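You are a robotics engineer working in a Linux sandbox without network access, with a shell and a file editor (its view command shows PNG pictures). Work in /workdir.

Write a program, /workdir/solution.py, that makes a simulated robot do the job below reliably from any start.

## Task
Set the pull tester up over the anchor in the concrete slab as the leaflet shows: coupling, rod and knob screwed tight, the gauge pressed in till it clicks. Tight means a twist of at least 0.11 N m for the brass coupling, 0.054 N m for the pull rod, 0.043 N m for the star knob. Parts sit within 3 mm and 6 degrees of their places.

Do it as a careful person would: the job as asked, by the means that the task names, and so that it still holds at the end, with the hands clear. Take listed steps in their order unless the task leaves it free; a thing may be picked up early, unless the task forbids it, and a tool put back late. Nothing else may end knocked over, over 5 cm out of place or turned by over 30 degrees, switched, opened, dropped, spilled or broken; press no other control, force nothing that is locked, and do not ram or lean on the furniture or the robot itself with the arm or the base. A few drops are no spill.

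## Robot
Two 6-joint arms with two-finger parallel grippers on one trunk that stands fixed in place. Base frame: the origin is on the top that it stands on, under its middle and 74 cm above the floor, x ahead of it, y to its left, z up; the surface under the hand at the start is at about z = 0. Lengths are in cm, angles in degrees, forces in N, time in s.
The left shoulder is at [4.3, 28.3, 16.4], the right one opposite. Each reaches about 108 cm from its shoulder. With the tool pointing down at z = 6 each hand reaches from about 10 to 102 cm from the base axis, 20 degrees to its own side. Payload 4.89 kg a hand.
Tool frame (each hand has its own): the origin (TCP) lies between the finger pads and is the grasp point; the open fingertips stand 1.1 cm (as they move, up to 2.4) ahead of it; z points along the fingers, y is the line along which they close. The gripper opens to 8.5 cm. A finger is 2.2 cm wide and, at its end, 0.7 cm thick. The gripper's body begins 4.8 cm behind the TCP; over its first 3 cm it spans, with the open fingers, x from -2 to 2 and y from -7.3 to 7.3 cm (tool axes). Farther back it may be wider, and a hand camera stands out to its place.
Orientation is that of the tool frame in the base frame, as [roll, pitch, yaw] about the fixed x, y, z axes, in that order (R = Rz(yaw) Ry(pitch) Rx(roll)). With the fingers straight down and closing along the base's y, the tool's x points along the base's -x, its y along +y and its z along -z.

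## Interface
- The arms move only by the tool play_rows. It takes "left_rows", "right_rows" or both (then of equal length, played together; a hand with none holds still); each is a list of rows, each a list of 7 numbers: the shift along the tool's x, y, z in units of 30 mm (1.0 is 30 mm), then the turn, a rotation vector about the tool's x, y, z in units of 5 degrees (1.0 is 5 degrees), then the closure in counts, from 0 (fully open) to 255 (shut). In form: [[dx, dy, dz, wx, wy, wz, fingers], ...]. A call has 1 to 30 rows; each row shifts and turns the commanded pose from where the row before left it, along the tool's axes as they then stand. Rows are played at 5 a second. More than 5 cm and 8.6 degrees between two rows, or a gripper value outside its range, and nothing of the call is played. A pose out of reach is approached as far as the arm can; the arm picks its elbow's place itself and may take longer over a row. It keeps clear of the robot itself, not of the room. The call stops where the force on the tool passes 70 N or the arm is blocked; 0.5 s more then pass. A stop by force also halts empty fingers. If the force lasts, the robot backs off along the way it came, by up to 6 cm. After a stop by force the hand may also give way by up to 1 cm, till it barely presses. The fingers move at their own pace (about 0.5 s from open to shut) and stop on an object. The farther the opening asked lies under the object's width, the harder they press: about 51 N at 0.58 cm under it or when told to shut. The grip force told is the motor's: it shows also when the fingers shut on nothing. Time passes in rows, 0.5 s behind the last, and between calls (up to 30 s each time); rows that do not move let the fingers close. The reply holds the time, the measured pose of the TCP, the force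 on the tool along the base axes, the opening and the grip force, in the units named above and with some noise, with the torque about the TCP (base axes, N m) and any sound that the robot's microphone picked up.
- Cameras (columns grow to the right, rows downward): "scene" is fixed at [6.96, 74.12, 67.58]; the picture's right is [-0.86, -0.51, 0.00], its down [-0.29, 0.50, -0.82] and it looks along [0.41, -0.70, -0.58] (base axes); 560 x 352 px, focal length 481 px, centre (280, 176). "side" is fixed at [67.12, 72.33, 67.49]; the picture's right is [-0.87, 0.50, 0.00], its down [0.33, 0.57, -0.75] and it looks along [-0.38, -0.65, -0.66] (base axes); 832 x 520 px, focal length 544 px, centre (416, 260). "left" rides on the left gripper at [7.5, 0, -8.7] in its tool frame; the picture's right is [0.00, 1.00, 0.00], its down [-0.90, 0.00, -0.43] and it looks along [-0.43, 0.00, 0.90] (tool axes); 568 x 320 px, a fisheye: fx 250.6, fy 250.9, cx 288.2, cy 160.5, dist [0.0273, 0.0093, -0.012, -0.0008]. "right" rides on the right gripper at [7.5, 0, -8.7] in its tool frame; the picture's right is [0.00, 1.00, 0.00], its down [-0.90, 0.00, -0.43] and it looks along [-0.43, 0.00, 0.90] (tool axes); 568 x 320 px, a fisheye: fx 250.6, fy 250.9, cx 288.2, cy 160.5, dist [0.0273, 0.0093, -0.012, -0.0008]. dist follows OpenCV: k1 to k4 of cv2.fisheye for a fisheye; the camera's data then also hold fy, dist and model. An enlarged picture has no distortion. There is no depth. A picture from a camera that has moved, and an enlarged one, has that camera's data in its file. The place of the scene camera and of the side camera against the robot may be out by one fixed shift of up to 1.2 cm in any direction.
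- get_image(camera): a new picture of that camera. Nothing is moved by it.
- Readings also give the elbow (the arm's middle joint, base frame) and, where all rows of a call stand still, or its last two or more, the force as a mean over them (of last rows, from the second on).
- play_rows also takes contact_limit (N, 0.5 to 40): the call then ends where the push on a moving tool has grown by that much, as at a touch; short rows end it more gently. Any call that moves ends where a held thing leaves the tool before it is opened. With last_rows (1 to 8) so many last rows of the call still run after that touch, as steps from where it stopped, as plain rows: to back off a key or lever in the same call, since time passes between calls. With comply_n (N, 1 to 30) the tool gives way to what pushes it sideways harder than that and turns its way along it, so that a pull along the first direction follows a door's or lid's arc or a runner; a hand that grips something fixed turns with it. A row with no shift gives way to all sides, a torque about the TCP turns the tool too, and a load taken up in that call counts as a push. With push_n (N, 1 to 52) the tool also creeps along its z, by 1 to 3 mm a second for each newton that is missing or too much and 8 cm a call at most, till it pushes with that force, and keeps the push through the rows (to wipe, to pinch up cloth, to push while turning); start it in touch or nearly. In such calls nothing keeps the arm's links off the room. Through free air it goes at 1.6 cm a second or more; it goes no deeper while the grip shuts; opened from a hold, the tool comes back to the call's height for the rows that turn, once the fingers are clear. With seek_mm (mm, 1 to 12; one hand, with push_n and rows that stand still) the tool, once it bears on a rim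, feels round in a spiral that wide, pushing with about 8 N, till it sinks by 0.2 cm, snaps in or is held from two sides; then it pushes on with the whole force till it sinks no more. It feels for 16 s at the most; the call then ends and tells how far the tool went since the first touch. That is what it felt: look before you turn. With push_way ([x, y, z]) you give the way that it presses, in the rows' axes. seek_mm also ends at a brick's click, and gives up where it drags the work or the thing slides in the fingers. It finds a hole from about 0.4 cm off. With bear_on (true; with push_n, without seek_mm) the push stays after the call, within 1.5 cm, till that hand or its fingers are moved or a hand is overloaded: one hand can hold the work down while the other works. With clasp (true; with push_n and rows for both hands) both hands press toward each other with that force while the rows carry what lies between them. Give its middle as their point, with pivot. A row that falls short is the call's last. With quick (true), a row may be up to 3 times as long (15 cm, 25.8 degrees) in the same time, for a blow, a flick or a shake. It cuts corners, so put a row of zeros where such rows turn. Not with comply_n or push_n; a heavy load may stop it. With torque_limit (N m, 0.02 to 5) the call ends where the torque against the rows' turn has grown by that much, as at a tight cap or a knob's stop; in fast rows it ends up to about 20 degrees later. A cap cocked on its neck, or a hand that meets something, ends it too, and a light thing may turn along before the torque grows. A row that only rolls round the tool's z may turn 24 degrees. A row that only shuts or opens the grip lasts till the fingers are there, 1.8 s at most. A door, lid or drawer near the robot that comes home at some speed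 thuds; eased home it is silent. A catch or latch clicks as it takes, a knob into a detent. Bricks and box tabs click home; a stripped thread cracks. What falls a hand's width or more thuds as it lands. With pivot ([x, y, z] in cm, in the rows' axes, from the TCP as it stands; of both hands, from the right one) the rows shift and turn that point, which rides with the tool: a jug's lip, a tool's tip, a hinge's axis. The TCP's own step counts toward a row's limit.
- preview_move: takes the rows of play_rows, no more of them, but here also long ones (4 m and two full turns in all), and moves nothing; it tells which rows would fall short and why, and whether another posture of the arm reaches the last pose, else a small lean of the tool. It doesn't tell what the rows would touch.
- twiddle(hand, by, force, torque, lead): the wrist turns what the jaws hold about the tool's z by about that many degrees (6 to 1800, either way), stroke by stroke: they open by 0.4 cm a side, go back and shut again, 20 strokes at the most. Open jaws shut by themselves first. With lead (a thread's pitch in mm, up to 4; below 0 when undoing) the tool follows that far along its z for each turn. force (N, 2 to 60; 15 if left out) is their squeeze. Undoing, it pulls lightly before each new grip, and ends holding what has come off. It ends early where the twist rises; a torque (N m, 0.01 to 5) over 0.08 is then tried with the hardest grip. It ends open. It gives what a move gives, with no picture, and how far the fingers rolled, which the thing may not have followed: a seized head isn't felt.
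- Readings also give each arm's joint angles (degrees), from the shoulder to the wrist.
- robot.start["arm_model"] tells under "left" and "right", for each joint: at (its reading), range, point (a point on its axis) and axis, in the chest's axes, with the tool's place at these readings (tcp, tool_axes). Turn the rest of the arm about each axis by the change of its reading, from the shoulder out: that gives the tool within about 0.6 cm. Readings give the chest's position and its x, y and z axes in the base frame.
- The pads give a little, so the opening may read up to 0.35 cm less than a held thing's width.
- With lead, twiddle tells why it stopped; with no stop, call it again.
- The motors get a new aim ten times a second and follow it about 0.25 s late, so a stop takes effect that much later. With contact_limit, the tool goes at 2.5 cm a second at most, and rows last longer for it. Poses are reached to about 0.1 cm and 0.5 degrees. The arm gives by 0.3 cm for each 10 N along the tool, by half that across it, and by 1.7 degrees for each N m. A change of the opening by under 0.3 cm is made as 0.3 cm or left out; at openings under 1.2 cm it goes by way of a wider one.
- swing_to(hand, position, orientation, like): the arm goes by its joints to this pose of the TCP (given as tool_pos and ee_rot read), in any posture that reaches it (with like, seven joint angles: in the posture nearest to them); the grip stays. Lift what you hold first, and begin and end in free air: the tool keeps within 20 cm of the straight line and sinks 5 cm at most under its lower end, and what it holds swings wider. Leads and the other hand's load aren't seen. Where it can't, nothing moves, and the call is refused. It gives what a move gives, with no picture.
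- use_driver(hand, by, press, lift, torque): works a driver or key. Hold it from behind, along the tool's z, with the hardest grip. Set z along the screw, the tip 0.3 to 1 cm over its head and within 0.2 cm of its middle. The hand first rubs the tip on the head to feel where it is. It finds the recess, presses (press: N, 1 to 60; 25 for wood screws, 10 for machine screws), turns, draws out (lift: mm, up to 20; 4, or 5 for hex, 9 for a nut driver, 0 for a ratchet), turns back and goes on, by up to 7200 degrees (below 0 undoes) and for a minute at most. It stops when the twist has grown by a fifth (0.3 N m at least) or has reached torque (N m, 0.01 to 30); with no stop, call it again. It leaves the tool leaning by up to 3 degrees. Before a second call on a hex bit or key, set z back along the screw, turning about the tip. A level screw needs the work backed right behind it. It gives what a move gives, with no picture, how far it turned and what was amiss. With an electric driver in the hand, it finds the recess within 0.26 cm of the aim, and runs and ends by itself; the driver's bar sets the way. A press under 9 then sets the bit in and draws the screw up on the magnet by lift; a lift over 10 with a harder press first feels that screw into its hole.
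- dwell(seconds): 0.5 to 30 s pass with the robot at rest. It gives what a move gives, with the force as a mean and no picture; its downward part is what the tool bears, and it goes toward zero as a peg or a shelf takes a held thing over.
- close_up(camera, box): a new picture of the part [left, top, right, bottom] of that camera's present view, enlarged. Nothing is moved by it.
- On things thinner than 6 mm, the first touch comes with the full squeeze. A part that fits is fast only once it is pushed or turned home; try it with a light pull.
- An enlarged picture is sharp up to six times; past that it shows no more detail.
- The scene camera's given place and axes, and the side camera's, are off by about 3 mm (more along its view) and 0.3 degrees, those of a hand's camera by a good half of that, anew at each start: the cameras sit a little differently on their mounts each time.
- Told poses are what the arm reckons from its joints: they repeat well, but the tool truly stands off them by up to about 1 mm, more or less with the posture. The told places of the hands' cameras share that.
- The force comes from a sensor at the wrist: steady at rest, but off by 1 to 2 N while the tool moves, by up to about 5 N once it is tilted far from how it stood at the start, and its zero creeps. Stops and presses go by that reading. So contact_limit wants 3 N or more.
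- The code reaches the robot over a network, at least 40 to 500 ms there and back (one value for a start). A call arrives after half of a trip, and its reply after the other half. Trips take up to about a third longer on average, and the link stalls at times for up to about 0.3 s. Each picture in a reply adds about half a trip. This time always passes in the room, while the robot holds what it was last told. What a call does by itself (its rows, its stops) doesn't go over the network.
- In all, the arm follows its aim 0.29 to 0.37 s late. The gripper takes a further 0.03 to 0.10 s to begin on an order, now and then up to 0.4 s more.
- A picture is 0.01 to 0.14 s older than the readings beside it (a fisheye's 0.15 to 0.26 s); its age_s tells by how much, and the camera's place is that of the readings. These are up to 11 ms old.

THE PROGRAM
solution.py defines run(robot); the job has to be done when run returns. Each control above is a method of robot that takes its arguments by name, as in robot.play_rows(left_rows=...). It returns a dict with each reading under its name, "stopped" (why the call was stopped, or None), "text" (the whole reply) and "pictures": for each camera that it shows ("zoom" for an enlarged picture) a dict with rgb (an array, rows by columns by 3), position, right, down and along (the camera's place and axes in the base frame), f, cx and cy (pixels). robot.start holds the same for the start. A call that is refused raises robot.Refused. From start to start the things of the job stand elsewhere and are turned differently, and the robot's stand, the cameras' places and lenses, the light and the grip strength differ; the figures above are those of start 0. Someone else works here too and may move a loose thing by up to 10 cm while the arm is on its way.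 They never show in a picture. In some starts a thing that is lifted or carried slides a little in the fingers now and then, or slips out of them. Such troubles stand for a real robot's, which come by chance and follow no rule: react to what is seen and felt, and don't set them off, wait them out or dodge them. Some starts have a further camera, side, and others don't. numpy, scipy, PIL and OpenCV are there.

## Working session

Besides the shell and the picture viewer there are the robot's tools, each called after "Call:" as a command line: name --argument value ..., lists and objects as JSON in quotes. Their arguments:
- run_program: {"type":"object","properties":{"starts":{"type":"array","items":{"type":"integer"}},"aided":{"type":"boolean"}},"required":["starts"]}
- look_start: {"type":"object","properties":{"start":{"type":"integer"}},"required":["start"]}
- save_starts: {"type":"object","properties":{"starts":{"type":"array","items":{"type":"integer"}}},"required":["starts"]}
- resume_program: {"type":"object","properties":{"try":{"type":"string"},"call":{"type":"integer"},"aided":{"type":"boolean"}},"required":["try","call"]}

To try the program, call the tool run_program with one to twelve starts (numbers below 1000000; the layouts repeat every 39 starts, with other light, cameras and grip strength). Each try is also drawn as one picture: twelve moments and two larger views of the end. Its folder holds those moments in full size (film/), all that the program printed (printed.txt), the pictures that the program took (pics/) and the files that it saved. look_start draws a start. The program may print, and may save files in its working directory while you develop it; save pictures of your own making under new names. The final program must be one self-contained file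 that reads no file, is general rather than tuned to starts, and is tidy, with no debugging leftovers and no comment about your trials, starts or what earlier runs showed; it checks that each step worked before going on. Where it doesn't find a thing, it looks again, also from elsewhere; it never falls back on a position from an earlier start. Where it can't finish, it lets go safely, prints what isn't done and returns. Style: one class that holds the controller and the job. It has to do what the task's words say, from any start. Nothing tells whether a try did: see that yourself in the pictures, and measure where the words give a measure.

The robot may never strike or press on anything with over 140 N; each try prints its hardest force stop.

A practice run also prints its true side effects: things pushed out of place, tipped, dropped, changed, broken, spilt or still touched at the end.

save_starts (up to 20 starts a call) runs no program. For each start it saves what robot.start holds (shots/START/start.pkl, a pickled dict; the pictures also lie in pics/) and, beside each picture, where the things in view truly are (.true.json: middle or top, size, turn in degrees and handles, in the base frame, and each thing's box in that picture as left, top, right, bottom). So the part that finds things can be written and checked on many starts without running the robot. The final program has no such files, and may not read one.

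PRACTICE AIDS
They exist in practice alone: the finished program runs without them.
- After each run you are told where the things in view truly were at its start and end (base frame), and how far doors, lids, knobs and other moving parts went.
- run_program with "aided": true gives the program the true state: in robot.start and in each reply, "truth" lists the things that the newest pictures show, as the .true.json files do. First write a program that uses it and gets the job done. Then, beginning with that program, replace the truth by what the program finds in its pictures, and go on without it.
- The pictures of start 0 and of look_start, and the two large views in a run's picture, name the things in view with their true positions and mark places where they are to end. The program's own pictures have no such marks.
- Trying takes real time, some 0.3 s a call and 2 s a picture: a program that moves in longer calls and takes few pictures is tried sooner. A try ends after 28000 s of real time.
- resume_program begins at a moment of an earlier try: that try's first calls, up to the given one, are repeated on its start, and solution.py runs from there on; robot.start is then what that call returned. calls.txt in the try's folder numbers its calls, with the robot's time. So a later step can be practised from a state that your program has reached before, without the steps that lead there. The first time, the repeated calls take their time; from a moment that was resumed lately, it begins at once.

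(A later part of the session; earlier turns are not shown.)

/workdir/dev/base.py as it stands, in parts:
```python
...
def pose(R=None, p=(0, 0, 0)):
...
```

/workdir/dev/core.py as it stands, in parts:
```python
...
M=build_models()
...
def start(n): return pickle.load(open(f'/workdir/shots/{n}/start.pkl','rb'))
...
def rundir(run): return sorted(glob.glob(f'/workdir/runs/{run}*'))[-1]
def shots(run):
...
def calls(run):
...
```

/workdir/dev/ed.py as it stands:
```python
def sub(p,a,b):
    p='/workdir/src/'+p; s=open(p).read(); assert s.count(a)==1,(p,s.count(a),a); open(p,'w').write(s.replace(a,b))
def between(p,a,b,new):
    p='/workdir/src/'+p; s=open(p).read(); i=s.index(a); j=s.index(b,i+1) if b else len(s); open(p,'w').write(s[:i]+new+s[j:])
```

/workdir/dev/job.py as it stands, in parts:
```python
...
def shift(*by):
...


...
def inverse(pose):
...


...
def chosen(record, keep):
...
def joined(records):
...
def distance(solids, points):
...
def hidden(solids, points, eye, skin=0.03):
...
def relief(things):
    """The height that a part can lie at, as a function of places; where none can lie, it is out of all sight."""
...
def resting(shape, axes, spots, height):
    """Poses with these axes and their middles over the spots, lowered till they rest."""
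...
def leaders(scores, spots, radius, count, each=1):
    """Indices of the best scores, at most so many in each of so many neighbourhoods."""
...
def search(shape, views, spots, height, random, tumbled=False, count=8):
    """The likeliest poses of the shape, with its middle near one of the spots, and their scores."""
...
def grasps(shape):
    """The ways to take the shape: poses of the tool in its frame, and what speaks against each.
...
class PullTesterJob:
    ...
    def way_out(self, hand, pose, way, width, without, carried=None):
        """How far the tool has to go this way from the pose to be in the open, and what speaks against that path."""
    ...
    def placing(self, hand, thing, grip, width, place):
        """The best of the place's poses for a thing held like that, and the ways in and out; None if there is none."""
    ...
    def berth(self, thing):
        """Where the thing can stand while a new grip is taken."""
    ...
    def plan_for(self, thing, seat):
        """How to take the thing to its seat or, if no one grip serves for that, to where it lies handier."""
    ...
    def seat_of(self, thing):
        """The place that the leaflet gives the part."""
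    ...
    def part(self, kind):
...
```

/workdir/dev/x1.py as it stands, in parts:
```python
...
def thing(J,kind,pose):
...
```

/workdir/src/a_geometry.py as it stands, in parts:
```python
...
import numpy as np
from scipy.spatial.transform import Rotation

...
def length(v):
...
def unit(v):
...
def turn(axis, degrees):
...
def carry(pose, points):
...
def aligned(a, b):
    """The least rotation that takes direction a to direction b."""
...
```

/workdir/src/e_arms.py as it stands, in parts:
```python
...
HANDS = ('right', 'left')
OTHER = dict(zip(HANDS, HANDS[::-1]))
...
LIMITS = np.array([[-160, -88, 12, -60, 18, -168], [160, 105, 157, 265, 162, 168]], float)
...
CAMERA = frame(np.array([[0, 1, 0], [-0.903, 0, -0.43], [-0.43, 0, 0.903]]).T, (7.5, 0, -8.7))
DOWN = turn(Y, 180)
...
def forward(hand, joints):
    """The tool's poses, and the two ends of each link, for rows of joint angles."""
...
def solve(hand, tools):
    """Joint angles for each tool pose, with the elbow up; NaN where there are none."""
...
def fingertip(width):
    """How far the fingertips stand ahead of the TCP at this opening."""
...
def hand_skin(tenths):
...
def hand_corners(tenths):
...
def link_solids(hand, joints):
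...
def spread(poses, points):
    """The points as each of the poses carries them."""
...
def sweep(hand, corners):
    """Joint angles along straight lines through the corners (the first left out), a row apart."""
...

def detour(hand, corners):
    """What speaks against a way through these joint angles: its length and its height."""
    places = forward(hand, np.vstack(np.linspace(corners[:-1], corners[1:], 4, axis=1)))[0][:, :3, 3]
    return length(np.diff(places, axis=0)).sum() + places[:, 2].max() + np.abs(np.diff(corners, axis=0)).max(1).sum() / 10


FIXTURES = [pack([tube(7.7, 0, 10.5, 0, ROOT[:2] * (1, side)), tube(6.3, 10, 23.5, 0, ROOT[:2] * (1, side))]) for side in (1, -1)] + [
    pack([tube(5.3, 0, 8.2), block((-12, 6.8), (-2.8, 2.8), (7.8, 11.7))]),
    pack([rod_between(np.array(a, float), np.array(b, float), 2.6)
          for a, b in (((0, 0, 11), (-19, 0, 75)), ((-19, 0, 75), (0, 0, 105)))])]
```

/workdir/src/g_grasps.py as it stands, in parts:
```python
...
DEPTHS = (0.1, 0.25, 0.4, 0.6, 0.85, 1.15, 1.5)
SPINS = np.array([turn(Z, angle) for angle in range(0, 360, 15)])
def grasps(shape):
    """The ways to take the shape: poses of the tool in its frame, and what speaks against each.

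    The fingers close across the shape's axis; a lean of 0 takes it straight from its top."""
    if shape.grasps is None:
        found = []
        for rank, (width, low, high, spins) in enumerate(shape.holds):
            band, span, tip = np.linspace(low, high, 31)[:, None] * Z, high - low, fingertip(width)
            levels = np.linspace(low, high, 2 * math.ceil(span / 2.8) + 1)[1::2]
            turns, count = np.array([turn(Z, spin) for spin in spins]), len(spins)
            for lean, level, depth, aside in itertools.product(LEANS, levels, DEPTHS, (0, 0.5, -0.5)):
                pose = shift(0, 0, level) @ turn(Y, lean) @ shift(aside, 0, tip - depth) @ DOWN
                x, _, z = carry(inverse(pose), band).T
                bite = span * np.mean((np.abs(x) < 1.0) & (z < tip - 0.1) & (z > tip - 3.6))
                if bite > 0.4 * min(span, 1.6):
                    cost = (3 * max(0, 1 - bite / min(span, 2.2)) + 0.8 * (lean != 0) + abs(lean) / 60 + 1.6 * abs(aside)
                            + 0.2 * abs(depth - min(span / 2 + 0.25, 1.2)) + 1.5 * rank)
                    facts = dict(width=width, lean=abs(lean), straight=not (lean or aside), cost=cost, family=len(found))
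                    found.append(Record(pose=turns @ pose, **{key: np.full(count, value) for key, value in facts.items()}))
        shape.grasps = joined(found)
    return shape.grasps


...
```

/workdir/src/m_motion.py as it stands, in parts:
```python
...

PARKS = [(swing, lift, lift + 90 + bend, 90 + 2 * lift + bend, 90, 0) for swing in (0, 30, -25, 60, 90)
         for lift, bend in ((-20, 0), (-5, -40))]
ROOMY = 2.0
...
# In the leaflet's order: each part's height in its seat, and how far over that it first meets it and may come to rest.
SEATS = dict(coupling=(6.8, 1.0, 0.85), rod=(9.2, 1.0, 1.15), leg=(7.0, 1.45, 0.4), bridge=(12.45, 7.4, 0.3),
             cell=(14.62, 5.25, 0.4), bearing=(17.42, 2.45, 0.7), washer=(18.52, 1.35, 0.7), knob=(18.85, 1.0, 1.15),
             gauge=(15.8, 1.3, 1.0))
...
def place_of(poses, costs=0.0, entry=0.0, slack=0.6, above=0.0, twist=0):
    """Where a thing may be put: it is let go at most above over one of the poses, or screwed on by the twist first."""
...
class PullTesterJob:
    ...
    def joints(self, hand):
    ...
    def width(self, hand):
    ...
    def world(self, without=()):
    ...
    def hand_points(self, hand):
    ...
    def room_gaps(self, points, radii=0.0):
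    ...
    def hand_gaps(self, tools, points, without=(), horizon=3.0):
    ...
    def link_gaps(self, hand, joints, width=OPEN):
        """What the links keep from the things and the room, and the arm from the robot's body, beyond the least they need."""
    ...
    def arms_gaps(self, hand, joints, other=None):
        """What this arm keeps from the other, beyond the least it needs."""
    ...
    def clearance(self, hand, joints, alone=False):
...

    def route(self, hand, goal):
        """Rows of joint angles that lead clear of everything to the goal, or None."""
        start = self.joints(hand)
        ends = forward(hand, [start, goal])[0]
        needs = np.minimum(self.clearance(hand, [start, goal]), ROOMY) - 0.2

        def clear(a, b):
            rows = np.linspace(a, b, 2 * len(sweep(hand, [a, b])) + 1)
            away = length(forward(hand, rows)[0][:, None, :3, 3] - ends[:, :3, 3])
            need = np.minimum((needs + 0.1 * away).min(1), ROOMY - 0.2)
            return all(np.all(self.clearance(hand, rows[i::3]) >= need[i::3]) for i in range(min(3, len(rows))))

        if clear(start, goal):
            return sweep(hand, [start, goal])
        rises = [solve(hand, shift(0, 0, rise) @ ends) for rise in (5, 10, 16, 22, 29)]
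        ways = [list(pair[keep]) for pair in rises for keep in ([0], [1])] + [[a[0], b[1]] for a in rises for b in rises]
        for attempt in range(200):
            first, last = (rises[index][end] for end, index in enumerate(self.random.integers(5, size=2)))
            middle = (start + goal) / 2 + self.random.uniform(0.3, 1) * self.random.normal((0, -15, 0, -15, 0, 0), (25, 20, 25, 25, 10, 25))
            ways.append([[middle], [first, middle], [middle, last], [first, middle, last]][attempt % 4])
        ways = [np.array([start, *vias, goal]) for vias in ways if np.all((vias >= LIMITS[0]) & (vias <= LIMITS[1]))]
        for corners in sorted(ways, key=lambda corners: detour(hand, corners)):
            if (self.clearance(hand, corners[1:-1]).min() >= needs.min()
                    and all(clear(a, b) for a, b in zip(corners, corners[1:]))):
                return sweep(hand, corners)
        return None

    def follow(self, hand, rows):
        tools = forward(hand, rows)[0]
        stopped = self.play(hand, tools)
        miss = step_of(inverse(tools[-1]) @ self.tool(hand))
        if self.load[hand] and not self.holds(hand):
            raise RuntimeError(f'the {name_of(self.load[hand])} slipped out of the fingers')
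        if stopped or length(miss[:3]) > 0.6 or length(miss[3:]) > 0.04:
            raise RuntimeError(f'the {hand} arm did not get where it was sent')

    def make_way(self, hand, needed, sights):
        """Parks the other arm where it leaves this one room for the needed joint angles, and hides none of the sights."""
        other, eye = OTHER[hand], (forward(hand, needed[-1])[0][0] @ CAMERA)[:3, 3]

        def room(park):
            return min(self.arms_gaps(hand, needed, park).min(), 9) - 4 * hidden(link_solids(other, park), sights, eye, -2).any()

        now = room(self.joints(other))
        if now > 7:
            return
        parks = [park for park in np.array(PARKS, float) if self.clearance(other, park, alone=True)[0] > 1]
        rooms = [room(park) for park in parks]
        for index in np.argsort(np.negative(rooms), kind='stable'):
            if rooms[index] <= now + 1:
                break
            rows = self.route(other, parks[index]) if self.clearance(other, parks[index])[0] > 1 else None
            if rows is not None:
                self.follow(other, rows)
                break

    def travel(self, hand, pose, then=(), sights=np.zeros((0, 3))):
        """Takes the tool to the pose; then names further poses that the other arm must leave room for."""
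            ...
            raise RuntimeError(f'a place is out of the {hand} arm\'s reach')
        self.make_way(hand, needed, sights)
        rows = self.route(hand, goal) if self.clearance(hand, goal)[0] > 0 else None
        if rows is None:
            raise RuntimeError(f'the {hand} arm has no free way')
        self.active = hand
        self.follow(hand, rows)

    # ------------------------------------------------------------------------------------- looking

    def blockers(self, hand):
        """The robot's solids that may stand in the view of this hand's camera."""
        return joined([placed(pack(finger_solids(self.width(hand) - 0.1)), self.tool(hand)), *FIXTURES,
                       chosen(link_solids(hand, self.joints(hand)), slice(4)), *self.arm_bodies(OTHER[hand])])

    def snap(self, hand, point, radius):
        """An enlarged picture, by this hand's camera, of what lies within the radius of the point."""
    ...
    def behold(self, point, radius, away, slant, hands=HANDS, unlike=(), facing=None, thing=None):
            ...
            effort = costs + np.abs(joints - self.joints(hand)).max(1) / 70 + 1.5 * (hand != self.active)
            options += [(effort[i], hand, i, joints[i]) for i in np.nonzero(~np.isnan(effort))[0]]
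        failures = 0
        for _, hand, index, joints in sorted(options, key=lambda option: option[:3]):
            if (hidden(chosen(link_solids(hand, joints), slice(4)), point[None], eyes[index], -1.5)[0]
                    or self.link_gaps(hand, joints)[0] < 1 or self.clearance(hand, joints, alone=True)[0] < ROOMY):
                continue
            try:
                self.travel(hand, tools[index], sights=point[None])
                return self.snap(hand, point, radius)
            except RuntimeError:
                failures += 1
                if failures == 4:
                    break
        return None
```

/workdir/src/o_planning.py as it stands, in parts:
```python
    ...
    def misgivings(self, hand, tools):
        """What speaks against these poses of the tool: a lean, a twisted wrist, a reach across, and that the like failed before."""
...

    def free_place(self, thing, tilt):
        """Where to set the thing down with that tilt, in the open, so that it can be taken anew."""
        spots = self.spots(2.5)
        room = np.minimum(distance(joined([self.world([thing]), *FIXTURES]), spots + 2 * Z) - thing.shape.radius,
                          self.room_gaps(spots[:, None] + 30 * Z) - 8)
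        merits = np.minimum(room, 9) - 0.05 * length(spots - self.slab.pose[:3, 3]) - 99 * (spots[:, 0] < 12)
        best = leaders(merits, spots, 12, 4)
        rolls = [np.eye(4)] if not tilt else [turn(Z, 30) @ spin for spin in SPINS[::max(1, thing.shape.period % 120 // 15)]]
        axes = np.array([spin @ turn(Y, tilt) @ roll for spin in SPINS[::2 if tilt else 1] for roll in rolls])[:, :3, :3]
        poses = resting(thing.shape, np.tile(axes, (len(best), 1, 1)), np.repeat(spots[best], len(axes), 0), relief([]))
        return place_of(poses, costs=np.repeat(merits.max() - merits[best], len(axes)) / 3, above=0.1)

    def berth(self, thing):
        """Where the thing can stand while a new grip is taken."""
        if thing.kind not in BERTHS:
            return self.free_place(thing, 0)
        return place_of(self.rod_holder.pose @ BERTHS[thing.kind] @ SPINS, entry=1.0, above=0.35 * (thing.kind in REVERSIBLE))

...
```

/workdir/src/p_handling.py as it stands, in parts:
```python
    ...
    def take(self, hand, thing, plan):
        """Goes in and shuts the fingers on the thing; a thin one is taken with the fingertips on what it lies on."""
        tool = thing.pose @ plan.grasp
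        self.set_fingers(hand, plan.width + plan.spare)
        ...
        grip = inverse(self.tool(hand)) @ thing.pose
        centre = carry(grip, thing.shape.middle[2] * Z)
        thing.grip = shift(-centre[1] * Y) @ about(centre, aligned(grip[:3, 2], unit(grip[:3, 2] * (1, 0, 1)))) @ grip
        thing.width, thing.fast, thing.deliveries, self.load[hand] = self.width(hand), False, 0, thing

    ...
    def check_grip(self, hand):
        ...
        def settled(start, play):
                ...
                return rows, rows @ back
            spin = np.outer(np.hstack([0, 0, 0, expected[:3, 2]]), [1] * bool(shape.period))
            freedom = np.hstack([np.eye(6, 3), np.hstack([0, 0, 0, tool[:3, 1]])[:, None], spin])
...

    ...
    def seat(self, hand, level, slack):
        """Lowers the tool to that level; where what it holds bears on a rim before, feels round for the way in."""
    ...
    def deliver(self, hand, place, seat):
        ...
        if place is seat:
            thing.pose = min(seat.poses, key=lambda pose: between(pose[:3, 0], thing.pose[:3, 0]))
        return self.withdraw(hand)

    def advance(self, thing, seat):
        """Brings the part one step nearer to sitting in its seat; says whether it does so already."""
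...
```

```bash
cd /workdir; grep -n "plan\|examine" runs/021_start10/log.txt | cut -c1-150 | head -16; echo; sed -n '/install gauge/,$p' runs/021_start11/log.txt | grep "plan\|examine" | cut -c1-150 | head -14; echo; sed -n '/install coup/,$p' runs/021_start14/log.txt | head -8 | cut -c1-150; echo; sed -n '/install rod/,/install leg/p' runs/021_start8/log.txt | cut -c1-150 | head -20
```

```text
17: examine leg v27+2 True <35.80 38.37 -0.06 t0 y106> m0.80 
19: examine coupling v29+2 True <27.28 -16.75 1.52 t95 y-146> m0.84 
20: plan coupling @<21.98 0.51 6.80 t0 y0> 50  None  
21: plan coupling @<26.00 45.50 0.00 t0 y0> 60  None  
22: plan coupling @<24.31 45.50 1.64 t96 y100> 155  r cost3.1 lean90 g<-1.52 0.88 1.95 t90 y-30> sp1.3 st8.0 lift[0.00 0.00 10.00]  
29: examine coupling v34+2 True <44.23 -46.67 1.55 t96 y59> m0.82 
30: plan coupling @<21.98 0.51 6.80 t0 y0> 50  None  
31: plan coupling @<26.00 45.50 0.00 t0 y0> 60  None  
32: plan coupling @<24.31 45.50 1.64 t96 y100> 155  r cost2.8 lean90 g<0.75 1.30 1.95 t90 y-120> sp1.3 st8.0 lift[0.00 0.00 10.00]  
39: examine coupling v39+2 True <44.72 -45.91 1.59 t96 y59> m0.78 
40: plan coupling @<21.98 0.51 6.80 t0 y0> 50  None  
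41: plan coupling @<26.00 45.50 0.00 t0 y0> 60  None  
42: plan coupling @<24.31 45.50 1.64 t96 y100> 155  r cost2.8 lean90 g<0.00 1.50 1.95 t90 y-90> sp1.3 st6.5 lift[0.00 0.00 10.00]  
49: examine coupling v44+2 True <44.63 -46.14 1.63 t95 y62> m0.78 
50: plan coupling @<21.98 0.51 6.80 t0 y0> 50  None  
51: plan coupling @<26.00 45.50 0.00 t0 y0> 60  None  

 examine cell v105+2 True <32.00 10.57 14.52 t1 y-90> m0.70 
 examine gauge v107+2 True <45.80 -31.32 4.02 t180 y42> m0.56 
 plan gauge @<54.00 -4.50 2.47 t90 y90> 155  r cost5.6 lean130 g<0.83 -0.00 1.67 t50 y180> sp1.3 st12.0 lift[0.00 0.00 8.00]  cpu18
 examine gauge v112+2 True <54.27 -5.59 2.48 t90 y-71> m0.67 
 plan gauge @<32.03 3.97 15.80 t0 y0> 50  None  
 plan gauge @<56.00 -4.50 0.00 t0 y0> 60  None  cpu9
 plan gauge @<54.00 -4.50 2.47 t90 y90> 155  r cost2.2 lean72 g<0.91 -0.00 3.32 t108 y-0> sp1.3 st6.5 lift[0.00 0.00 8.00]  
 examine gauge v117+2 True <53.92 -4.81 2.37 t89 y-59> m0.64 
 plan gauge @<32.03 3.97 15.80 t0 y0> 50  None  cpu6
 plan gauge @<56.00 -4.50 0.00 t0 y0> 60  None  cpu11
 plan gauge @<54.00 -4.50 2.47 t90 y90> 155  r cost2.2 lean72 g<-0.88 -0.24 3.32 t108 y-165> sp1.3 st6.5 lift[0.00 0.00 10.00]  
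 examine gauge v122+2 True <54.29 -5.72 2.51 t89 y-55> m0.56 
 plan gauge @<32.03 3.97 15.80 t0 y0> 50  None  
 plan gauge @<56.00 -4.50 0.00 t0 y0> 60  None  cpu9

install coupling t174 #73
 examine coupling v33+2 True <38.12 -6.87 1.64 t96 y66> m0.80 
 plan coupling @<32.01 5.50 6.80 t0 y0> 50  None  
 plan coupling @<13.50 25.50 0.00 t0 y0> 60  None  
 plan coupling @<11.81 25.50 1.64 t96 y100> 155  None  
 plan coupling @<11.81 25.50 1.63 t96 y100> 180  None  cpu7
 recover  t183 #77
 examine coupling v35+2 True <38.12 -6.87 1.63 t96 y68> m0.83 

install rod t384 #126
 examine rod v43+2 True <28.13 -16.26 1.83 t0 y-65> m0.63 
 plan rod @<21.98 0.52 9.20 t0 y0> 50  r cost0.0 lean0 g<0.00 0.00 8.98 t180 y-90> sp1.3 st6.5 lift[0.00 0.00 6.50]  
 pick rod t392 #130
  confirm rod v45+1 <28.11 -16.30 1.83 t0 y-65>  
 put right t411 #138
  check_grip right v46+1 (0.49 0.77)  <0.07 -0.00 9.80 t180 y-90> 
  check_grip right v47+1 (0.74 0.72)  <0.07 -0.00 9.80 t180 y-90> 
  #145 r cont5 p[22.02 0.54 20.17] F[-0.10 -0.20 1.00] w1.16 TOUCH 
  #146 r push10 seek3 p[22.02 0.52 20.16] F[-0.44 -0.67 7.26] w1.16 it sank and bears again, or is held from two sides; the comm 
  #147 r cont5 p[22.02 0.52 20.16] F[0.40 0.60 0.90] w1.16 TOUCH 
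  #148 r push10 seek4 p[21.99 0.49 20.16] F[-0.20 -0.35 6.66] w1.16 it sank and bears again, or is held from two sides; the comm 
  #149 r cont5 p[21.99 0.50 20.16] F[0.80 1.20 0.70] w1.16 TOUCH 
 put right !! the rod did not go into its place
 recover  t436 #149
 put right t441 #152
  check_grip right v48+1 (0.73 0.69)  <0.06 -0.00 9.80 t180 y-90> 
  check_grip right v49+1 (0.74 0.75)  <0.07 0.00 9.80 t180 y-90> 
  #159 r cont5 p[22.01 0.56 20.19] F[0.80 -0.30 0.10] w1.16 TOUCH 
  #160 r push10 seek3 p[22.01 0.51 20.19] F[1.31 -1.76 6.50] w1.16 it sank and bears again, or is held from two sides; the comm 
```

```bash
cd /workdir/dev; cat > h.py <<'E'
from core import *
class R: pass
def state(run,idx,call=None):
    """job as it stood at view idx of a run"""
    n=int(run.split('start')[1]); rb=R()
    rb.start=start(n if os.path.exists(f'/workdir/shots/{n}/start.pkl') else n%39 if os.path.exists(f'/workdir/shots/{n%39}/start.pkl') else 0); J=PullTesterJob(rb); J.floor=0.0
    S=shots(run)
    for t,(k,P) in zip(J.things,S[idx]['things']): t.pose=P; t.shape=M[k]
    sl=J.slab.pose[:3,3]; J.room=np.array([[-28,sl[1]-63.5-0.5,0],[sl[0]+41.5+0.5,75,130.]])
    if call:
        J.state=[s for m,_,_,s in calls(run) if m<=call][-1]
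    return J
def why(J,thing,place,leans):
    o=grasps(thing.shape); o=chosen(o,np.isin(o.lean,leans)); tools=thing.pose@o.pose; C={}
    for i in np.nonzero(tools[:,2,2]<-0.4)[0][::1]:
        w=o.width[i]
        for h in HANDS:
            if np.isnan(solve(h,tools[i])).any(): r='ik'
            elif J.hand_gaps(tools[i][None],hand_skin(round(10*(w+0.8))))[0]<0.03: r='hand'
            elif J.link_gaps(h,solve(h,tools[i]),w)[0]<0: r='link'
            elif J.way_out(h,tools[i],-tools[i][:3,2],w+0.8,())[1]==np.inf: r='out'
            elif C.get((h,o.lean[i],'noplace'),0)+C.get((h,o.lean[i],'OK'),0)>12: continue
            else: r='OK' if J.placing(h,thing,inverse(o.pose[i]),w,place) else 'noplace'
            C[h,o.lean[i],r]=C.get((h,o.lean[i],r),0)+1
    print({f'{a[0]}{b}{c}':v for (a,b,c),v in sorted(C.items())})
E
cat > t11.py <<'E'
from h import *
for run,idx,k in (('021_start10',31,'coupling'),('021_start10',36,'coupling'),('021_start11',114,'gauge')):
    J=state(run,idx); t=J.part(k); pl=J.berth(t); print(run,t.pose[:3,3],t.pose[:3,2],np.unique(pl.poses[:,:2,3].round(1),axis=0).tolist(),J.room[:, :2].ravel())
    why(J,t,pl,(32,45,58))
E
python3 t11.py; cd ..; sed -n '/install rod/,/install leg/p' runs/021_start8/log.txt | cut -c1-150 | tail -n +21; grep -h -B3 'no free way' runs/021_start*/log.txt | grep "plan\|put\|!!" | cut -c1-150
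```

```text
021_start10 [ 27.277 -16.754   1.524] [-0.361  0.928 -0.094] [[26.0, 46.0], [36.0, 53.5], [46.0, -46.5], [48.5, -14.0]] [-28.    -63.487  63.976  75.   ]
{'l32hand': 126, 'l32ik': 42, 'l45hand': 180, 'l45ik': 60, 'l58hand': 279, 'l58ik': 41, 'r32hand': 147, 'r32ik': 21, 'r45hand': 240, 'r58hand': 320}
021_start10 [ 44.228 -46.666   1.554] [ 0.876 -0.47  -0.103] [[26.0, 46.0], [36.0, 53.5], [46.0, -46.5], [48.5, -14.0]] [-28.    -63.487  63.976  75.   ]
{'l32ik': 126, 'l45ik': 240, 'l58ik': 320, 'r32hand': 69, 'r32ik': 42, 'r32link': 15, 'r45hand': 188, 'r45ik': 40, 'r45link': 12, 'r58hand': 264, 'r58ik': 40, 'r58link': 16}
021_start11 [54.273 -5.585  2.48 ] [0.866 0.5   0.003] [[38.5, 56.0], [53.5, -29.0], [56.0, -16.5], [56.0, -4.0]] [-28.    -53.511  74.034  75.   ]
{'l32hand': 132, 'l32ik': 21, 'l32link': 57, 'l45hand': 114, 'l45ik': 55, 'l45link': 118, 'l58hand': 174, 'l58ik': 68, 'l58link': 118, 'r32hand': 111, 'r32ik': 42, 'r32link': 57, 'r45hand': 166, 'r45ik': 40, 'r45link': 81, 'r58hand': 239, 'r58ik': 40, 'r58link': 78, 'r58out': 3}
  #161 r cont5 p[22.01 0.52 20.19] F[0.70 0.70 1.00] w1.16 TOUCH 
  #162 r push10 seek4 p[22.03 0.31 20.13] F[0.97 3.06 6.29] w1.16  
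  #163 r cont5 p[22.04 0.34 20.13] F[0.40 2.10 0.70] w1.16 TOUCH 
 start_thread right  (-2.62 6.40)  
 #169 r by1800 torq0.12 p[22.00 0.54 19.66] F[0.55 0.41 -0.15] w1.84  
 #170 r by1800 torq0.12 p[22.02 0.53 19.24] F[0.44 0.15 0.00] w1.84 the twist at the wrist rose to the torque asked for 
 examine rod v50+2 True <21.98 0.54 9.23 t0 y151> m0.64 
install leg t630 #177
 plan bearing @<31.99 5.51 17.42 t0 y0> 50  l cost2.7 lean0 g<0.00 0.00 2.50 t180 y-60> sp1.3 st8.0 lift[0.00 0.00 10.00]  
 pick bearing !! the left arm has no free way
 plan washer @<31.99 5.51 18.52 t0 y0> 50  r cost0.5 lean0 g<0.00 0.00 2.10 t180 y-90> sp1.3 st5.0 lift[0.00 0.00 6.50]  
 pick washer !! the right arm has no free way
 plan washer @<31.99 5.51 18.52 t0 y0> 50  r cost1.2 lean0 g<0.00 0.00 2.10 t180 y90> sp1.3 st5.0 lift[0.00 0.00 6.50]  
 pick washer !! the right arm has no free way
 plan gauge @<26.97 -1.04 15.80 t0 y0> 50  r cost0.4 lean0 g<0.00 0.00 3.98 t180 y105> sp1.3 st5.0 lift[0.00 -0.00 8.00]  
 pick gauge !! the right arm has no free way
 plan bearing @<21.98 0.52 17.42 t0 y0> 50  l cost2.7 lean0 g<0.00 0.00 2.50 t180 y-45> sp1.3 st8.0 lift[0.00 0.00 10.00]  
 pick bearing !! the left arm has no free way
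 put right t1026 #335
 put right !! the right arm has no free way
 put right t1030 #336
 put right !! the right arm has no free way
 put right t1033 #337
 put right !! the right arm has no free way
  put right t1036 #338
  put right !! the right arm has no free way
```

```bash
cd /workdir/dev; cat >> h.py <<'E'
def fake(J):
    J.state=dict(J.state)
    def follow(hand,rows):
        T=forward(hand,rows[-1])[0][0]; J.state[hand+'_joint angles']=np.insert(rows[-1],2,0); J.state[hand+'_tool_pos']=T[:3,3]; J.state[hand+'_ee_rot']=Rotation.from_matrix(T[:3,:3]).as_euler('xyz',degrees=True)
        print('   follow',hand,len(rows),rows[-1].round(),'maxz',forward(hand,rows)[0][:,2,3].max().round())
    J.follow=follow
def comps(J,hand,j): return dict(link=J.link_gaps(hand,j)[0].round(2),hand=J.hand_gaps(forward(hand,j)[0],J.hand_points(hand))[0].round(2),arms=J.arms_gaps(hand,j)[0].round(2))
def trial(J,hand,pose,then):
    try: J.travel(hand,pose,then); print('  ok')
    except RuntimeError as e: print('  ',e,'start',J.joints(hand).round(),comps(J,hand,J.joints(hand)),'goal',solve(hand,pose)[0].round(),comps(J,hand,solve(hand,pose)[0]),'other',J.joints(OTHER[hand]).round())
E
cat > t12.py <<'E'
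from h import *
import re
for run in ('021_start1','021_start5','021_start8'):
    L=open(rundir(run)+'/log.txt').read().split('\n')
    for i,l in enumerate(L):
        if 'no free way' in l and 'pick' in l:
            k=l.split()[1]; call=int(L[i-1].split('#')[1]); v=int(re.search(r' v(\d+)\+',L[i+2]).group(1)); J=state(run,v,call); fake(J); t=J.part(k)
            J.active='left' if ' l cost' in L[i-2] else 'right'
            p=J.plan_for(t,J.seat_of(t)); T=t.pose@p.grasp; print(run,k,t.pose[:3,3],p.hand,p.cost,p.stand)
            trial(J,p.hand,T@shift(0,0,-p.stand),[T,shift(p.lift)@T])
E
python3 t12.py; sed -n '/put right t1026/,+0p' ../runs/021_start8/log.txt; grep -B7 -m1 "put right t1026" ../runs/021_start8/log.txt | cut -c1-160;  grep -A22 "put right t1036" ../runs/021_start8/log.txt | cut -c1-160
```

```text
021_start5 gauge [ 24.27  -16.109   1.409] right 0.2549737999277737 5.0
   follow left 17 [  0. -20.  70.  50.  90.   0.] maxz 57.0
   the right arm has no free way start [90. -5. 45. 40. 90.  0.] {'link': np.float64(3.5), 'hand': np.float64(3.0), 'arms': np.float64(9.5)} goal [ 30. -19. 143. 124.  90.  -2.] {'link': np.float64(1.93), 'hand': np.float64(3.0), 'arms': np.float64(9.5)} other [  0. -20.  70.  50.  90.   0.]
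021_start8 bearing [ -0.019 -28.208  -0.042] left 2.442434154217851 8.0
   the left arm has no free way start [ -0. -20.  70.  50.  90.  -0.] {'link': np.float64(3.5), 'hand': np.float64(3.0), 'arms': np.float64(9.5)} goal [ 84.  34.  81. 116.  90.  15.] {'link': np.float64(3.5), 'hand': np.float64(3.0), 'arms': np.float64(-10.35)} other [106.  -2. 131.  94. 105. -44.]
 put right t1026 #335
 pick bearing t974 #323
 pick bearing !! the left arm has no free way
 recover  t974 #323
 examine bearing v89+2 True <-0.04 -28.25 -0.06 t0 y16> m0.80 
 plan bearing @<21.98 0.52 17.42 t0 y0> 50  r cost4.8 lean32 g<0.00 0.77 2.72 t148 y-90> sp1.3 st8.0 lift[-1.15 4.08 6.78]  cpu11
 pick bearing t997 #327
  confirm bearing v91+1 <-0.02 -28.23 -0.06 t0 y16>  
 put right t1026 #335
  put right t1036 #338
  put right !! the right arm has no free way
 recover  t1036 #338
 set_down right t1040 #339
  put right t1040 #339
   check_grip right v92+1 (0.70 0.77)  <-0.91 0.00 2.92 t148 y-90> 
   check_grip right v93+1 (0.79 0.78)  <-0.90 0.00 2.92 t148 y-90> 
 examine bearing v94+2 True <25.48 -47.10 -0.06 t0 y-171> m0.81 
 plan bearing @<21.98 0.52 17.42 t0 y0> 50  l cost5.3 lean10 g<-0.00 -0.36 2.62 t170 y-90> sp1.3 st8.0 lift[0.00 0.00 10.00]  cpu13
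 pick bearing t1068 #354
  confirm bearing v96+1 <25.50 -47.12 -0.06 t0 y-171>  
 put left t1110 #363
  check_grip left v97+1 (0.74 0.75)  <0.11 -0.00 2.62 t170 y-90> 
  check_grip left v98+1 (0.74 0.75)  <0.10 -0.00 2.62 t170 y-90> 
  #370 l cont5 p[21.78 0.77 19.94] F[-0.89 0.60 5.00] w3.12 TOUCH 
 examine bearing v99+2 True <21.99 0.57 17.38 t0 y-139> m0.79 
install washer t1137 #378
 examine washer v101+2 True <21.12 -30.47 2.32 t0 y0> m0.88 
 plan washer @<21.98 0.52 18.52 t0 y0> 50  l cost1.4 lean0 g<0.00 0.00 2.10 t180 y105> sp1.3 st5.0 lift[0.00 0.00 6.50]  
 pick washer t1146 #382
  confirm washer v103+1 <21.13 -30.48 2.32 t0 y0>  
 put left t1162 #390
  check_grip left v104+1 (0.90 0.91)  <-0.13 -0.01 2.08 t179 y105> 
```

```bash
cd /workdir/dev; python3 - <<'E'
from ed import *
between('m_motion.py',"    def route(","    def follow(",'''    def route(self, hand, goal):
        """Rows of joint angles that lead clear of everything to the goal, by way of random postures if need be; or None."""
        start = self.joints(hand)
        ends = forward(hand, [start, goal])[0]
        margins = np.minimum(self.clearance(hand, [start, goal]), ROOMY) - 0.2

        def free(rows):
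            away = length(forward(hand, rows)[0][:, None, :3, 3] - ends[:, :3, 3])
            return self.clearance(hand, rows) >= np.minimum((margins + 0.1 * away).min(1), ROOMY - 0.2)

        def clear(a, b):
            rows = np.linspace(a, b, 2 * len(sweep(hand, [a, b])) + 1)
            return all(free(rows[first::4]).all() for first in (2, 0, 1, 3) if first < len(rows))

        if clear(start, goal):
            return sweep(hand, [start, goal])
        shifts = [rise * Z + aside * self.random.normal(size=3) for aside in (0, 3, 5, 7) for rise in (5, 10, 16, 22, 29)]
        spreads = self.random.uniform(0.2, 1, (90, 1)) * self.random.normal((0, -12, -12, -12, 0, 0), (30, 20, 30, 25, 10, 25), (90, 6))
        vias = np.vstack([solve(hand, [shift(by) @ ends for by in shifts]), np.linspace(start, goal, 90) + spreads])
        vias = vias[np.all((vias >= LIMITS[0]) & (vias <= LIMITS[1]), 1)]
        nodes = np.vstack([start, goal, vias[free(vias)]])
        places = forward(hand, nodes)[0][:, :3, 3]
        swings, heights = np.abs(nodes[:, None] - nodes).max(2), places[:, None, 2] + places[:, 2]
        costs = (length(places[:, None] - places) + swings / 5) * (1 + heights / 100) + (swings / 30) ** 2 + 2
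        passed = set()
        for _ in range(400):
            onward, path = dijkstra(costs, indices=1, return_predecessors=True)[1], [0]
            while path[-1] != 1:
                path.append(onward[path[-1]])
                if path[-1] < 0:
                    return None
            for a, b in zip(path, path[1:]):
                if (a, b) not in passed and not clear(nodes[a], nodes[b]):
                    costs[a, b] = costs[b, a] = np.inf
                    break
                passed.add((a, b))
            else:
                return sweep(hand, nodes[path])
        return None

''')
between('e_arms.py',"def detour(","FIXTURES = [","")
sub('a_geometry.py',"from scipy.spatial.transform","from scipy.sparse.csgraph import dijkstra\nfrom scipy.spatial.transform")
between('m_motion.py',"    def make_way(","    # ------------------------------------------------------------------------------------- looking",'''    def go(self, hand, goal):
        """Takes the arm to these joint angles if there is a free way, and says whether there was."""
        rows = self.route(hand, goal) if self.clearance(hand, goal)[0] > 0 else None
        if rows is not None:
            self.follow(hand, rows)
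        return rows is not None

    def make_way(self, hand, needed, sights):
        """Parks the other arm where it leaves this one room for the needed joint angles, and hides none of the sights."""
        other, eye = OTHER[hand], (forward(hand, needed[-1])[0][0] @ CAMERA)[:3, 3]

        def room(park):
            return min(self.arms_gaps(hand, needed, park).min(), 9) - 4 * hidden(link_solids(other, park), sights, eye, -2).any()

        now = room(self.joints(other))
        if now < 7:
            parks = [park for park in PARKS if self.clearance(other, park)[0] > 1 and room(park) > now + 1]
            any(self.go(other, park) for park in sorted(parks, key=room, reverse=True)[:3])

    def travel(self, hand, pose, then=(), sights=np.zeros((0, 3)), insist=True):
        """Takes the tool to the pose; then names further poses that the other arm must leave room for."""
        goal, further = solve(hand, pose)[0], solve(hand, then)
        if np.isnan(goal).any() or np.isnan(further).any():
            raise RuntimeError(f'a place is out of the {hand} arm\\'s reach')
        for untangle in (False, True)[:1 + insist]:
            for arm in (hand, OTHER[hand], hand) * untangle:
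                any(self.go(arm, park) for park in PARKS[:2])
            self.make_way(hand, np.vstack([np.linspace(self.joints(hand), goal, 6), further]), sights)
            if self.arms_gaps(hand, np.vstack([goal, further])).min() > 0 and self.go(hand, goal):
                self.active = hand
                return
        raise RuntimeError(f'the {hand} arm has no free way')

''')
sub('m_motion.py',"self.travel(hand, tools[index], sights=point[None])","self.travel(hand, tools[index], sights=point[None], insist=failures == 3)")
sub('m_motion.py','''PARKS = [(swing, lift, lift + 90 + bend, 90 + 2 * lift + bend, 90, 0) for swing in (0, 30, -25, 60, 90)
         for lift, bend in ((-20, 0), (-5, -40))]''','''PARKS = np.array([(swing, lift, lift + 90 + bend, 90 + 2 * lift + bend, 90, 0) for swing in (0, 30, -25, 60, 90)
                  for lift, bend in ((-20, 0), (-5, -40))], float)''')
sub('m_motion.py',"coupling=(6.8, 1.0, 0.85), rod=(9.2, 1.0, 1.15)","coupling=(6.8, 1.1, 0.95), rod=(9.2, 1.1, 1.6)")
sub('m_motion.py',"knob=(18.85, 1.0, 1.15)","knob=(18.85, 1.1, 1.5)")
sub('g_grasps.py','''        shape.grasps = joined(found)
''','''        for side, depth in itertools.product((90, -90), DEPTHS[2:6] * (3 < shape.height < 7)):
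            pose = shift(0, 0, shape.height / 2) @ turn(X, side) @ shift(0, 0, fingertip(shape.height) - depth) @ DOWN
            add(SPINS @ pose, width=shape.height, lean=150, straight=False, cost=4.5 - depth)
        shape.grasps = joined(found)
''')
sub('g_grasps.py','''                    facts = dict(width=width, lean=abs(lean), straight=not (lean or aside), cost=cost, family=len(found))
                    found.append(Record(pose=turns @ pose, **{key: np.full(count, value) for key, value in facts.items()}))
''','''                    add(turns @ pose, width=width, lean=abs(lean), straight=not (lean or aside), cost=cost)
''')
sub('g_grasps.py',"            turns, count = np.array([turn(Z, spin) for spin in spins]), len(spins)\n","            turns = np.array([turn(Z, spin) for spin in spins])\n")
sub('g_grasps.py','''    The fingers close across the shape's axis; a lean of 0 takes it straight from its top."""
    if shape.grasps is None:
        found = []
''','''    The fingers close across the shape's axis, straight from its top at a lean of 0, or else on its two ends."""
    found = []

    def add(poses, **facts):
        found.append(Record(pose=poses, **{key: np.full(len(poses), value) for key, value in dict(facts, family=len(found)).items()}))

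    if shape.grasps is None:
''')
between('o_planning.py',"    def free_place(","    def berth(",'''    def awkwardness(self, thing, poses):
        """What speaks against taking the thing anew, from the side of its top, where it lies at each of the poses."""
        back = unit(poses[:, :3, 2] + 1.25 * Z)
        across, least = unit(np.cross(back, poses[:, :3, 0] + poses[:, :3, 2] * (1, 1, 0))), np.inf
        for hand, side in itertools.product(HANDS, (1, -1)):
            tools = poses.copy()
            tools[:, :3] = np.stack([side * np.cross(back, across), side * across, -back,
                                     spread(poses, thing.shape.middle[None])[:, 0] + 2 * back], -1)
            costs = self.misgivings(hand, tools)
            for stand in (0, 7):
                raised = tools @ shift(0, 0, -stand)
                gap = np.minimum(self.link_gaps(hand, np.nan_to_num(solve(hand, raised))) - 1, self.hand_gaps(raised, hand_corners(60), [thing]))
                costs += 9 * (np.isnan(solve(hand, raised)[:, 0]) | (gap < 0.2))
            least = np.minimum(least, costs)
        return np.minimum(least, 20)

    def free_place(self, thing, tilt):
        """Where to set the thing down with that tilt, in the open, so that it can be taken anew."""
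        spots = self.spots(2.5)
        room = np.minimum(distance(joined([self.world([thing]), *FIXTURES]), spots + 2 * Z) - thing.shape.radius,
                          self.room_gaps(spots[:, None] + 30 * Z) - 8)
        merits = np.minimum(room, 8) - 0.05 * length(spots - self.slab.pose[:3, 3]) - 99 * ((spots[:, 0] < 12) | (room < 1.5))
        best = leaders(merits, spots, 8, 9)
        axes = (SPINS[::2 if tilt else 1] @ turn(Y, tilt))[:, :3, :3]
        poses = resting(thing.shape, np.tile(axes, (len(best), 1, 1)), np.repeat(spots[best], len(axes), 0), relief([]))
        costs = np.repeat(merits.max() - merits[best], len(axes)) / 3 + self.awkwardness(thing, poses)
        rolls = turn(Z, 30) @ SPINS[::max(1, thing.shape.period % 120 // 15)] if tilt else SPINS[:1]
        poses = (poses[:, None] @ rolls).reshape(-1, 4, 4)
        poses = resting(thing.shape, poses[:, :3, :3], spread(poses, thing.shape.middle[None])[:, 0], relief([]))
        return place_of(poses, costs=np.repeat(costs, len(rolls)), above=0.1)

''')
sub('p_handling.py',"aligned(grip[:3, 2], unit(grip[:3, 2] * (1, 0, 1)))) @ grip","aligned(axis, unit(axis * (Y if abs(axis[1]) > 0.7 else 1 - Y)))) @ grip")
sub('p_handling.py',"        centre = carry(grip, thing.shape.middle[2] * Z)\n","        centre, axis = carry(grip, thing.shape.middle[2] * Z), grip[:3, 2]\n")
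sub('p_handling.py',"[1] * bool(shape.period))","[1] * bool(shape.period and abs(thing.grip[1, 2]) < 0.7))")
sub('p_handling.py','''            thing.pose = min(seat.poses, key=lambda pose: between(pose[:3, 0], thing.pose[:3, 0]))
''','''            thing.pose = min(seat.poses, key=lambda pose: between(pose[:3, 0], thing.pose[:3, 0]))
        else:
            self.failures.append(self.aim)
''')
E
cd ..; ./build.sh; cd dev; cat > t11.py <<'E'
from h import *
def chain(run,idx,k):
    J=state(run,idx); t=J.part(k); seat=J.seat_of(t); out=f'{run} {k}'
    for i in range(4):
        t0=time.process_time(); p=J.plan_for(t,seat)
        if p is None: out+=' NONE'; break
        w=J.placing(p.hand,t,inverse(p.grasp),p.width,p.place); t.pose=w.pose
        out+=f' | {p.hand[0]}{p.cost:.1f} L{p.lean} -> {w.pose[:3,3].round()} up{w.pose[:3,2].round(1)} {time.process_time()-t0:.0f}s'
        if p.place is seat: break
    print(out,flush=True)
if __name__=='__main__':
  for a in (('021_start10',31,'coupling'),('021_start10',36,'coupling'),('021_start11',109,'gauge'),('021_start11',114,'gauge'),('021_start14',35,'coupling')): chain(*a)
E
python3 t11.py & python3 t12.py; wait
```

```text
Traceback (most recent call last):
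  File "/workdir/dev/t11.py", line 12, in <module>
    for a in (('021_start10',31,'coupling'),('021_start10',36,'coupling'),('021_start11',109,'gauge'),('021_start11',114,'gauge'),('021_start14',35,'coupling')): chain(*a)
                                                                                                                                                                  ~~~~~^^^^
  File "/workdir/dev/t11.py", line 5, in chain
    t0=time.process_time(); p=J.plan_for(t,seat)
                              ~~~~~~~~~~^^^^^^^^
  File "/workdir/dev/job.py", line 1541, in plan_for
    direct = self.plan(thing, seat, 50) if tilt < 115 else None
             ~~~~~~~~~^^^^^^^^^^^^^^^^^
  File "/workdir/dev/job.py", line 1456, in plan
    options, own = grasps(thing.shape), [placed(thing.shape.solids, np.eye(4))]
                   ~~~~~~^^^^^^^^^^^^^
  File "/workdir/dev/job.py", line 962, in grasps
    for side, depth in itertools.product((90, -90), DEPTHS[2:6] * (3 < shape.height < 7)):
                                                    ~~~~~~~~~~~~^~~~~~~~~~~~~~~~~~~~~~~~
TypeError: can't multiply sequence by non-int of type 'numpy.bool'
Traceback (most recent call last):
  File "/workdir/dev/t12.py", line 9, in <module>
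    p=J.plan_for(t,J.seat_of(t)); T=t.pose@p.grasp; print(run,k,t.pose[:3,3],p.hand,p.cost,p.stand)
  File "/workdir/dev/job.py", line 1541, in plan_for
    direct = self.plan(thing, seat, 50) if tilt < 115 else None
             ~~~~~~~~~^^^^^^^^^^^^^^^^^
  File "/workdir/dev/job.py", line 1456, in plan
    options, own = grasps(thing.shape), [placed(thing.shape.solids, np.eye(4))]
                   ~~~~~~^^^^^^^^^^^^^
  File "/workdir/dev/job.py", line 962, in grasps
    for side, depth in itertools.product((90, -90), DEPTHS[2:6] * (3 < shape.height < 7)):
                                                    ~~~~~~~~~~~~^~~~~~~~~~~~~~~~~~~~~~~~
TypeError: can't multiply sequence by non-int of type 'numpy.bool'
```

```bash
cd /workdir; ls; wc -l src/* dev/*.py; cat build.sh; cat src/g_grasps.py
```

```text
__pycache__
build.sh
dev
mont.py
pics
runs
sheet.py
shots
solution.py
src
start0
v
   100 src/a_geometry.py
   170 src/b_shapes.py
    84 src/c_models.py
   199 src/d_vision.py
   162 src/e_arms.py
   215 src/f_search.py
    45 src/g_grasps.py
   290 src/m_motion.py
   139 src/n_finding.py
   144 src/o_planning.py
   322 src/p_handling.py
   110 dev/base.py
    90 dev/core.py
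    77 dev/debug.py
     4 dev/ed.py
    26 dev/grid.py
    35 dev/h.py
  1870 dev/job.py
    23 dev/p1.py
    14 dev/s1.py
    10 dev/s10.py
     9 dev/s11.py
    11 dev/s12.py
    30 dev/s2.py
    17 dev/s3.py
    33 dev/s4.py
     9 dev/s5.py
    15 dev/s6.py
     7 dev/s7.py
     8 dev/s8.py
    18 dev/s9.py
     8 dev/show.py
    22 dev/t1.py
    31 dev/t10.py
    12 dev/t11.py
    10 dev/t12.py
    10 dev/t2.py
    15 dev/t3.py
    10 dev/t4.py
     9 dev/t5.py
    19 dev/t6.py
    12 dev/t7.py
     7 dev/t8.py
    21 dev/t9.py
    60 dev/x1.py
    27 dev/x2.py
  4559 total
#!/bin/bash
cat /workdir/src/[a-z]_*.py > /workdir/dev/job.py
if [ "$1" == final ]; then cp /workdir/dev/job.py /workdir/solution.py; else cat /workdir/dev/job.py $1 /workdir/dev/debug.py > /workdir/solution.py; fi


# ------------------------------------------------------------------------------------------ grasps

LEANS = (0, 180, *(side * lean for lean in (10, 20, 32, 45, 58, 72, 90, 110, 130, 155) for side in (1, -1)))
DEPTHS = (0.1, 0.25, 0.4, 0.6, 0.85, 1.15, 1.5)
SPINS = np.array([turn(Z, angle) for angle in range(0, 360, 15)])


def grasps(shape):
    """The ways to take the shape: poses of the tool in its frame, and what speaks against each.

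    The fingers close across the shape's axis, straight from its top at a lean of 0, or else on its two ends."""
    found = []

    def add(poses, **facts):
        found.append(Record(pose=poses, **{key: np.full(len(poses), value) for key, value in dict(facts, family=len(found)).items()}))

    if shape.grasps is None:
        for rank, (width, low, high, spins) in enumerate(shape.holds):
            band, span, tip = np.linspace(low, high, 31)[:, None] * Z, high - low, fingertip(width)
            levels = np.linspace(low, high, 2 * math.ceil(span / 2.8) + 1)[1::2]
            turns = np.array([turn(Z, spin) for spin in spins])
            for lean, level, depth, aside in itertools.product(LEANS, levels, DEPTHS, (0, 0.5, -0.5)):
                pose = shift(0, 0, level) @ turn(Y, lean) @ shift(aside, 0, tip - depth) @ DOWN
                x, _, z = carry(inverse(pose), band).T
                bite = span * np.mean((np.abs(x) < 1.0) & (z < tip - 0.1) & (z > tip - 3.6))
                if bite > 0.4 * min(span, 1.6):
                    cost = (3 * max(0, 1 - bite / min(span, 2.2)) + 0.8 * (lean != 0) + abs(lean) / 60 + 1.6 * abs(aside)
                            + 0.2 * abs(depth - min(span / 2 + 0.25, 1.2)) + 1.5 * rank)
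                    add(turns @ pose, width=width, lean=abs(lean), straight=not (lean or aside), cost=cost)
        for side, depth in itertools.product((90, -90), DEPTHS[2:6] * (3 < shape.height < 7)):
            pose = shift(0, 0, shape.height / 2) @ turn(X, side) @ shift(0, 0, fingertip(shape.height) - depth) @ DOWN
            add(SPINS @ pose, width=shape.height, lean=150, straight=False, cost=4.5 - depth)
        shape.grasps = joined(found)
    return shape.grasps


def tightness(gap):
    """What speaks against passing something by this gap."""
    return np.where(gap > 0, 14 * np.maximum(0.5 - gap, 0) ** 2, np.inf)


def receding(pose, way, steps):
    return np.array([shift(way * step) @ pose for step in steps])
```

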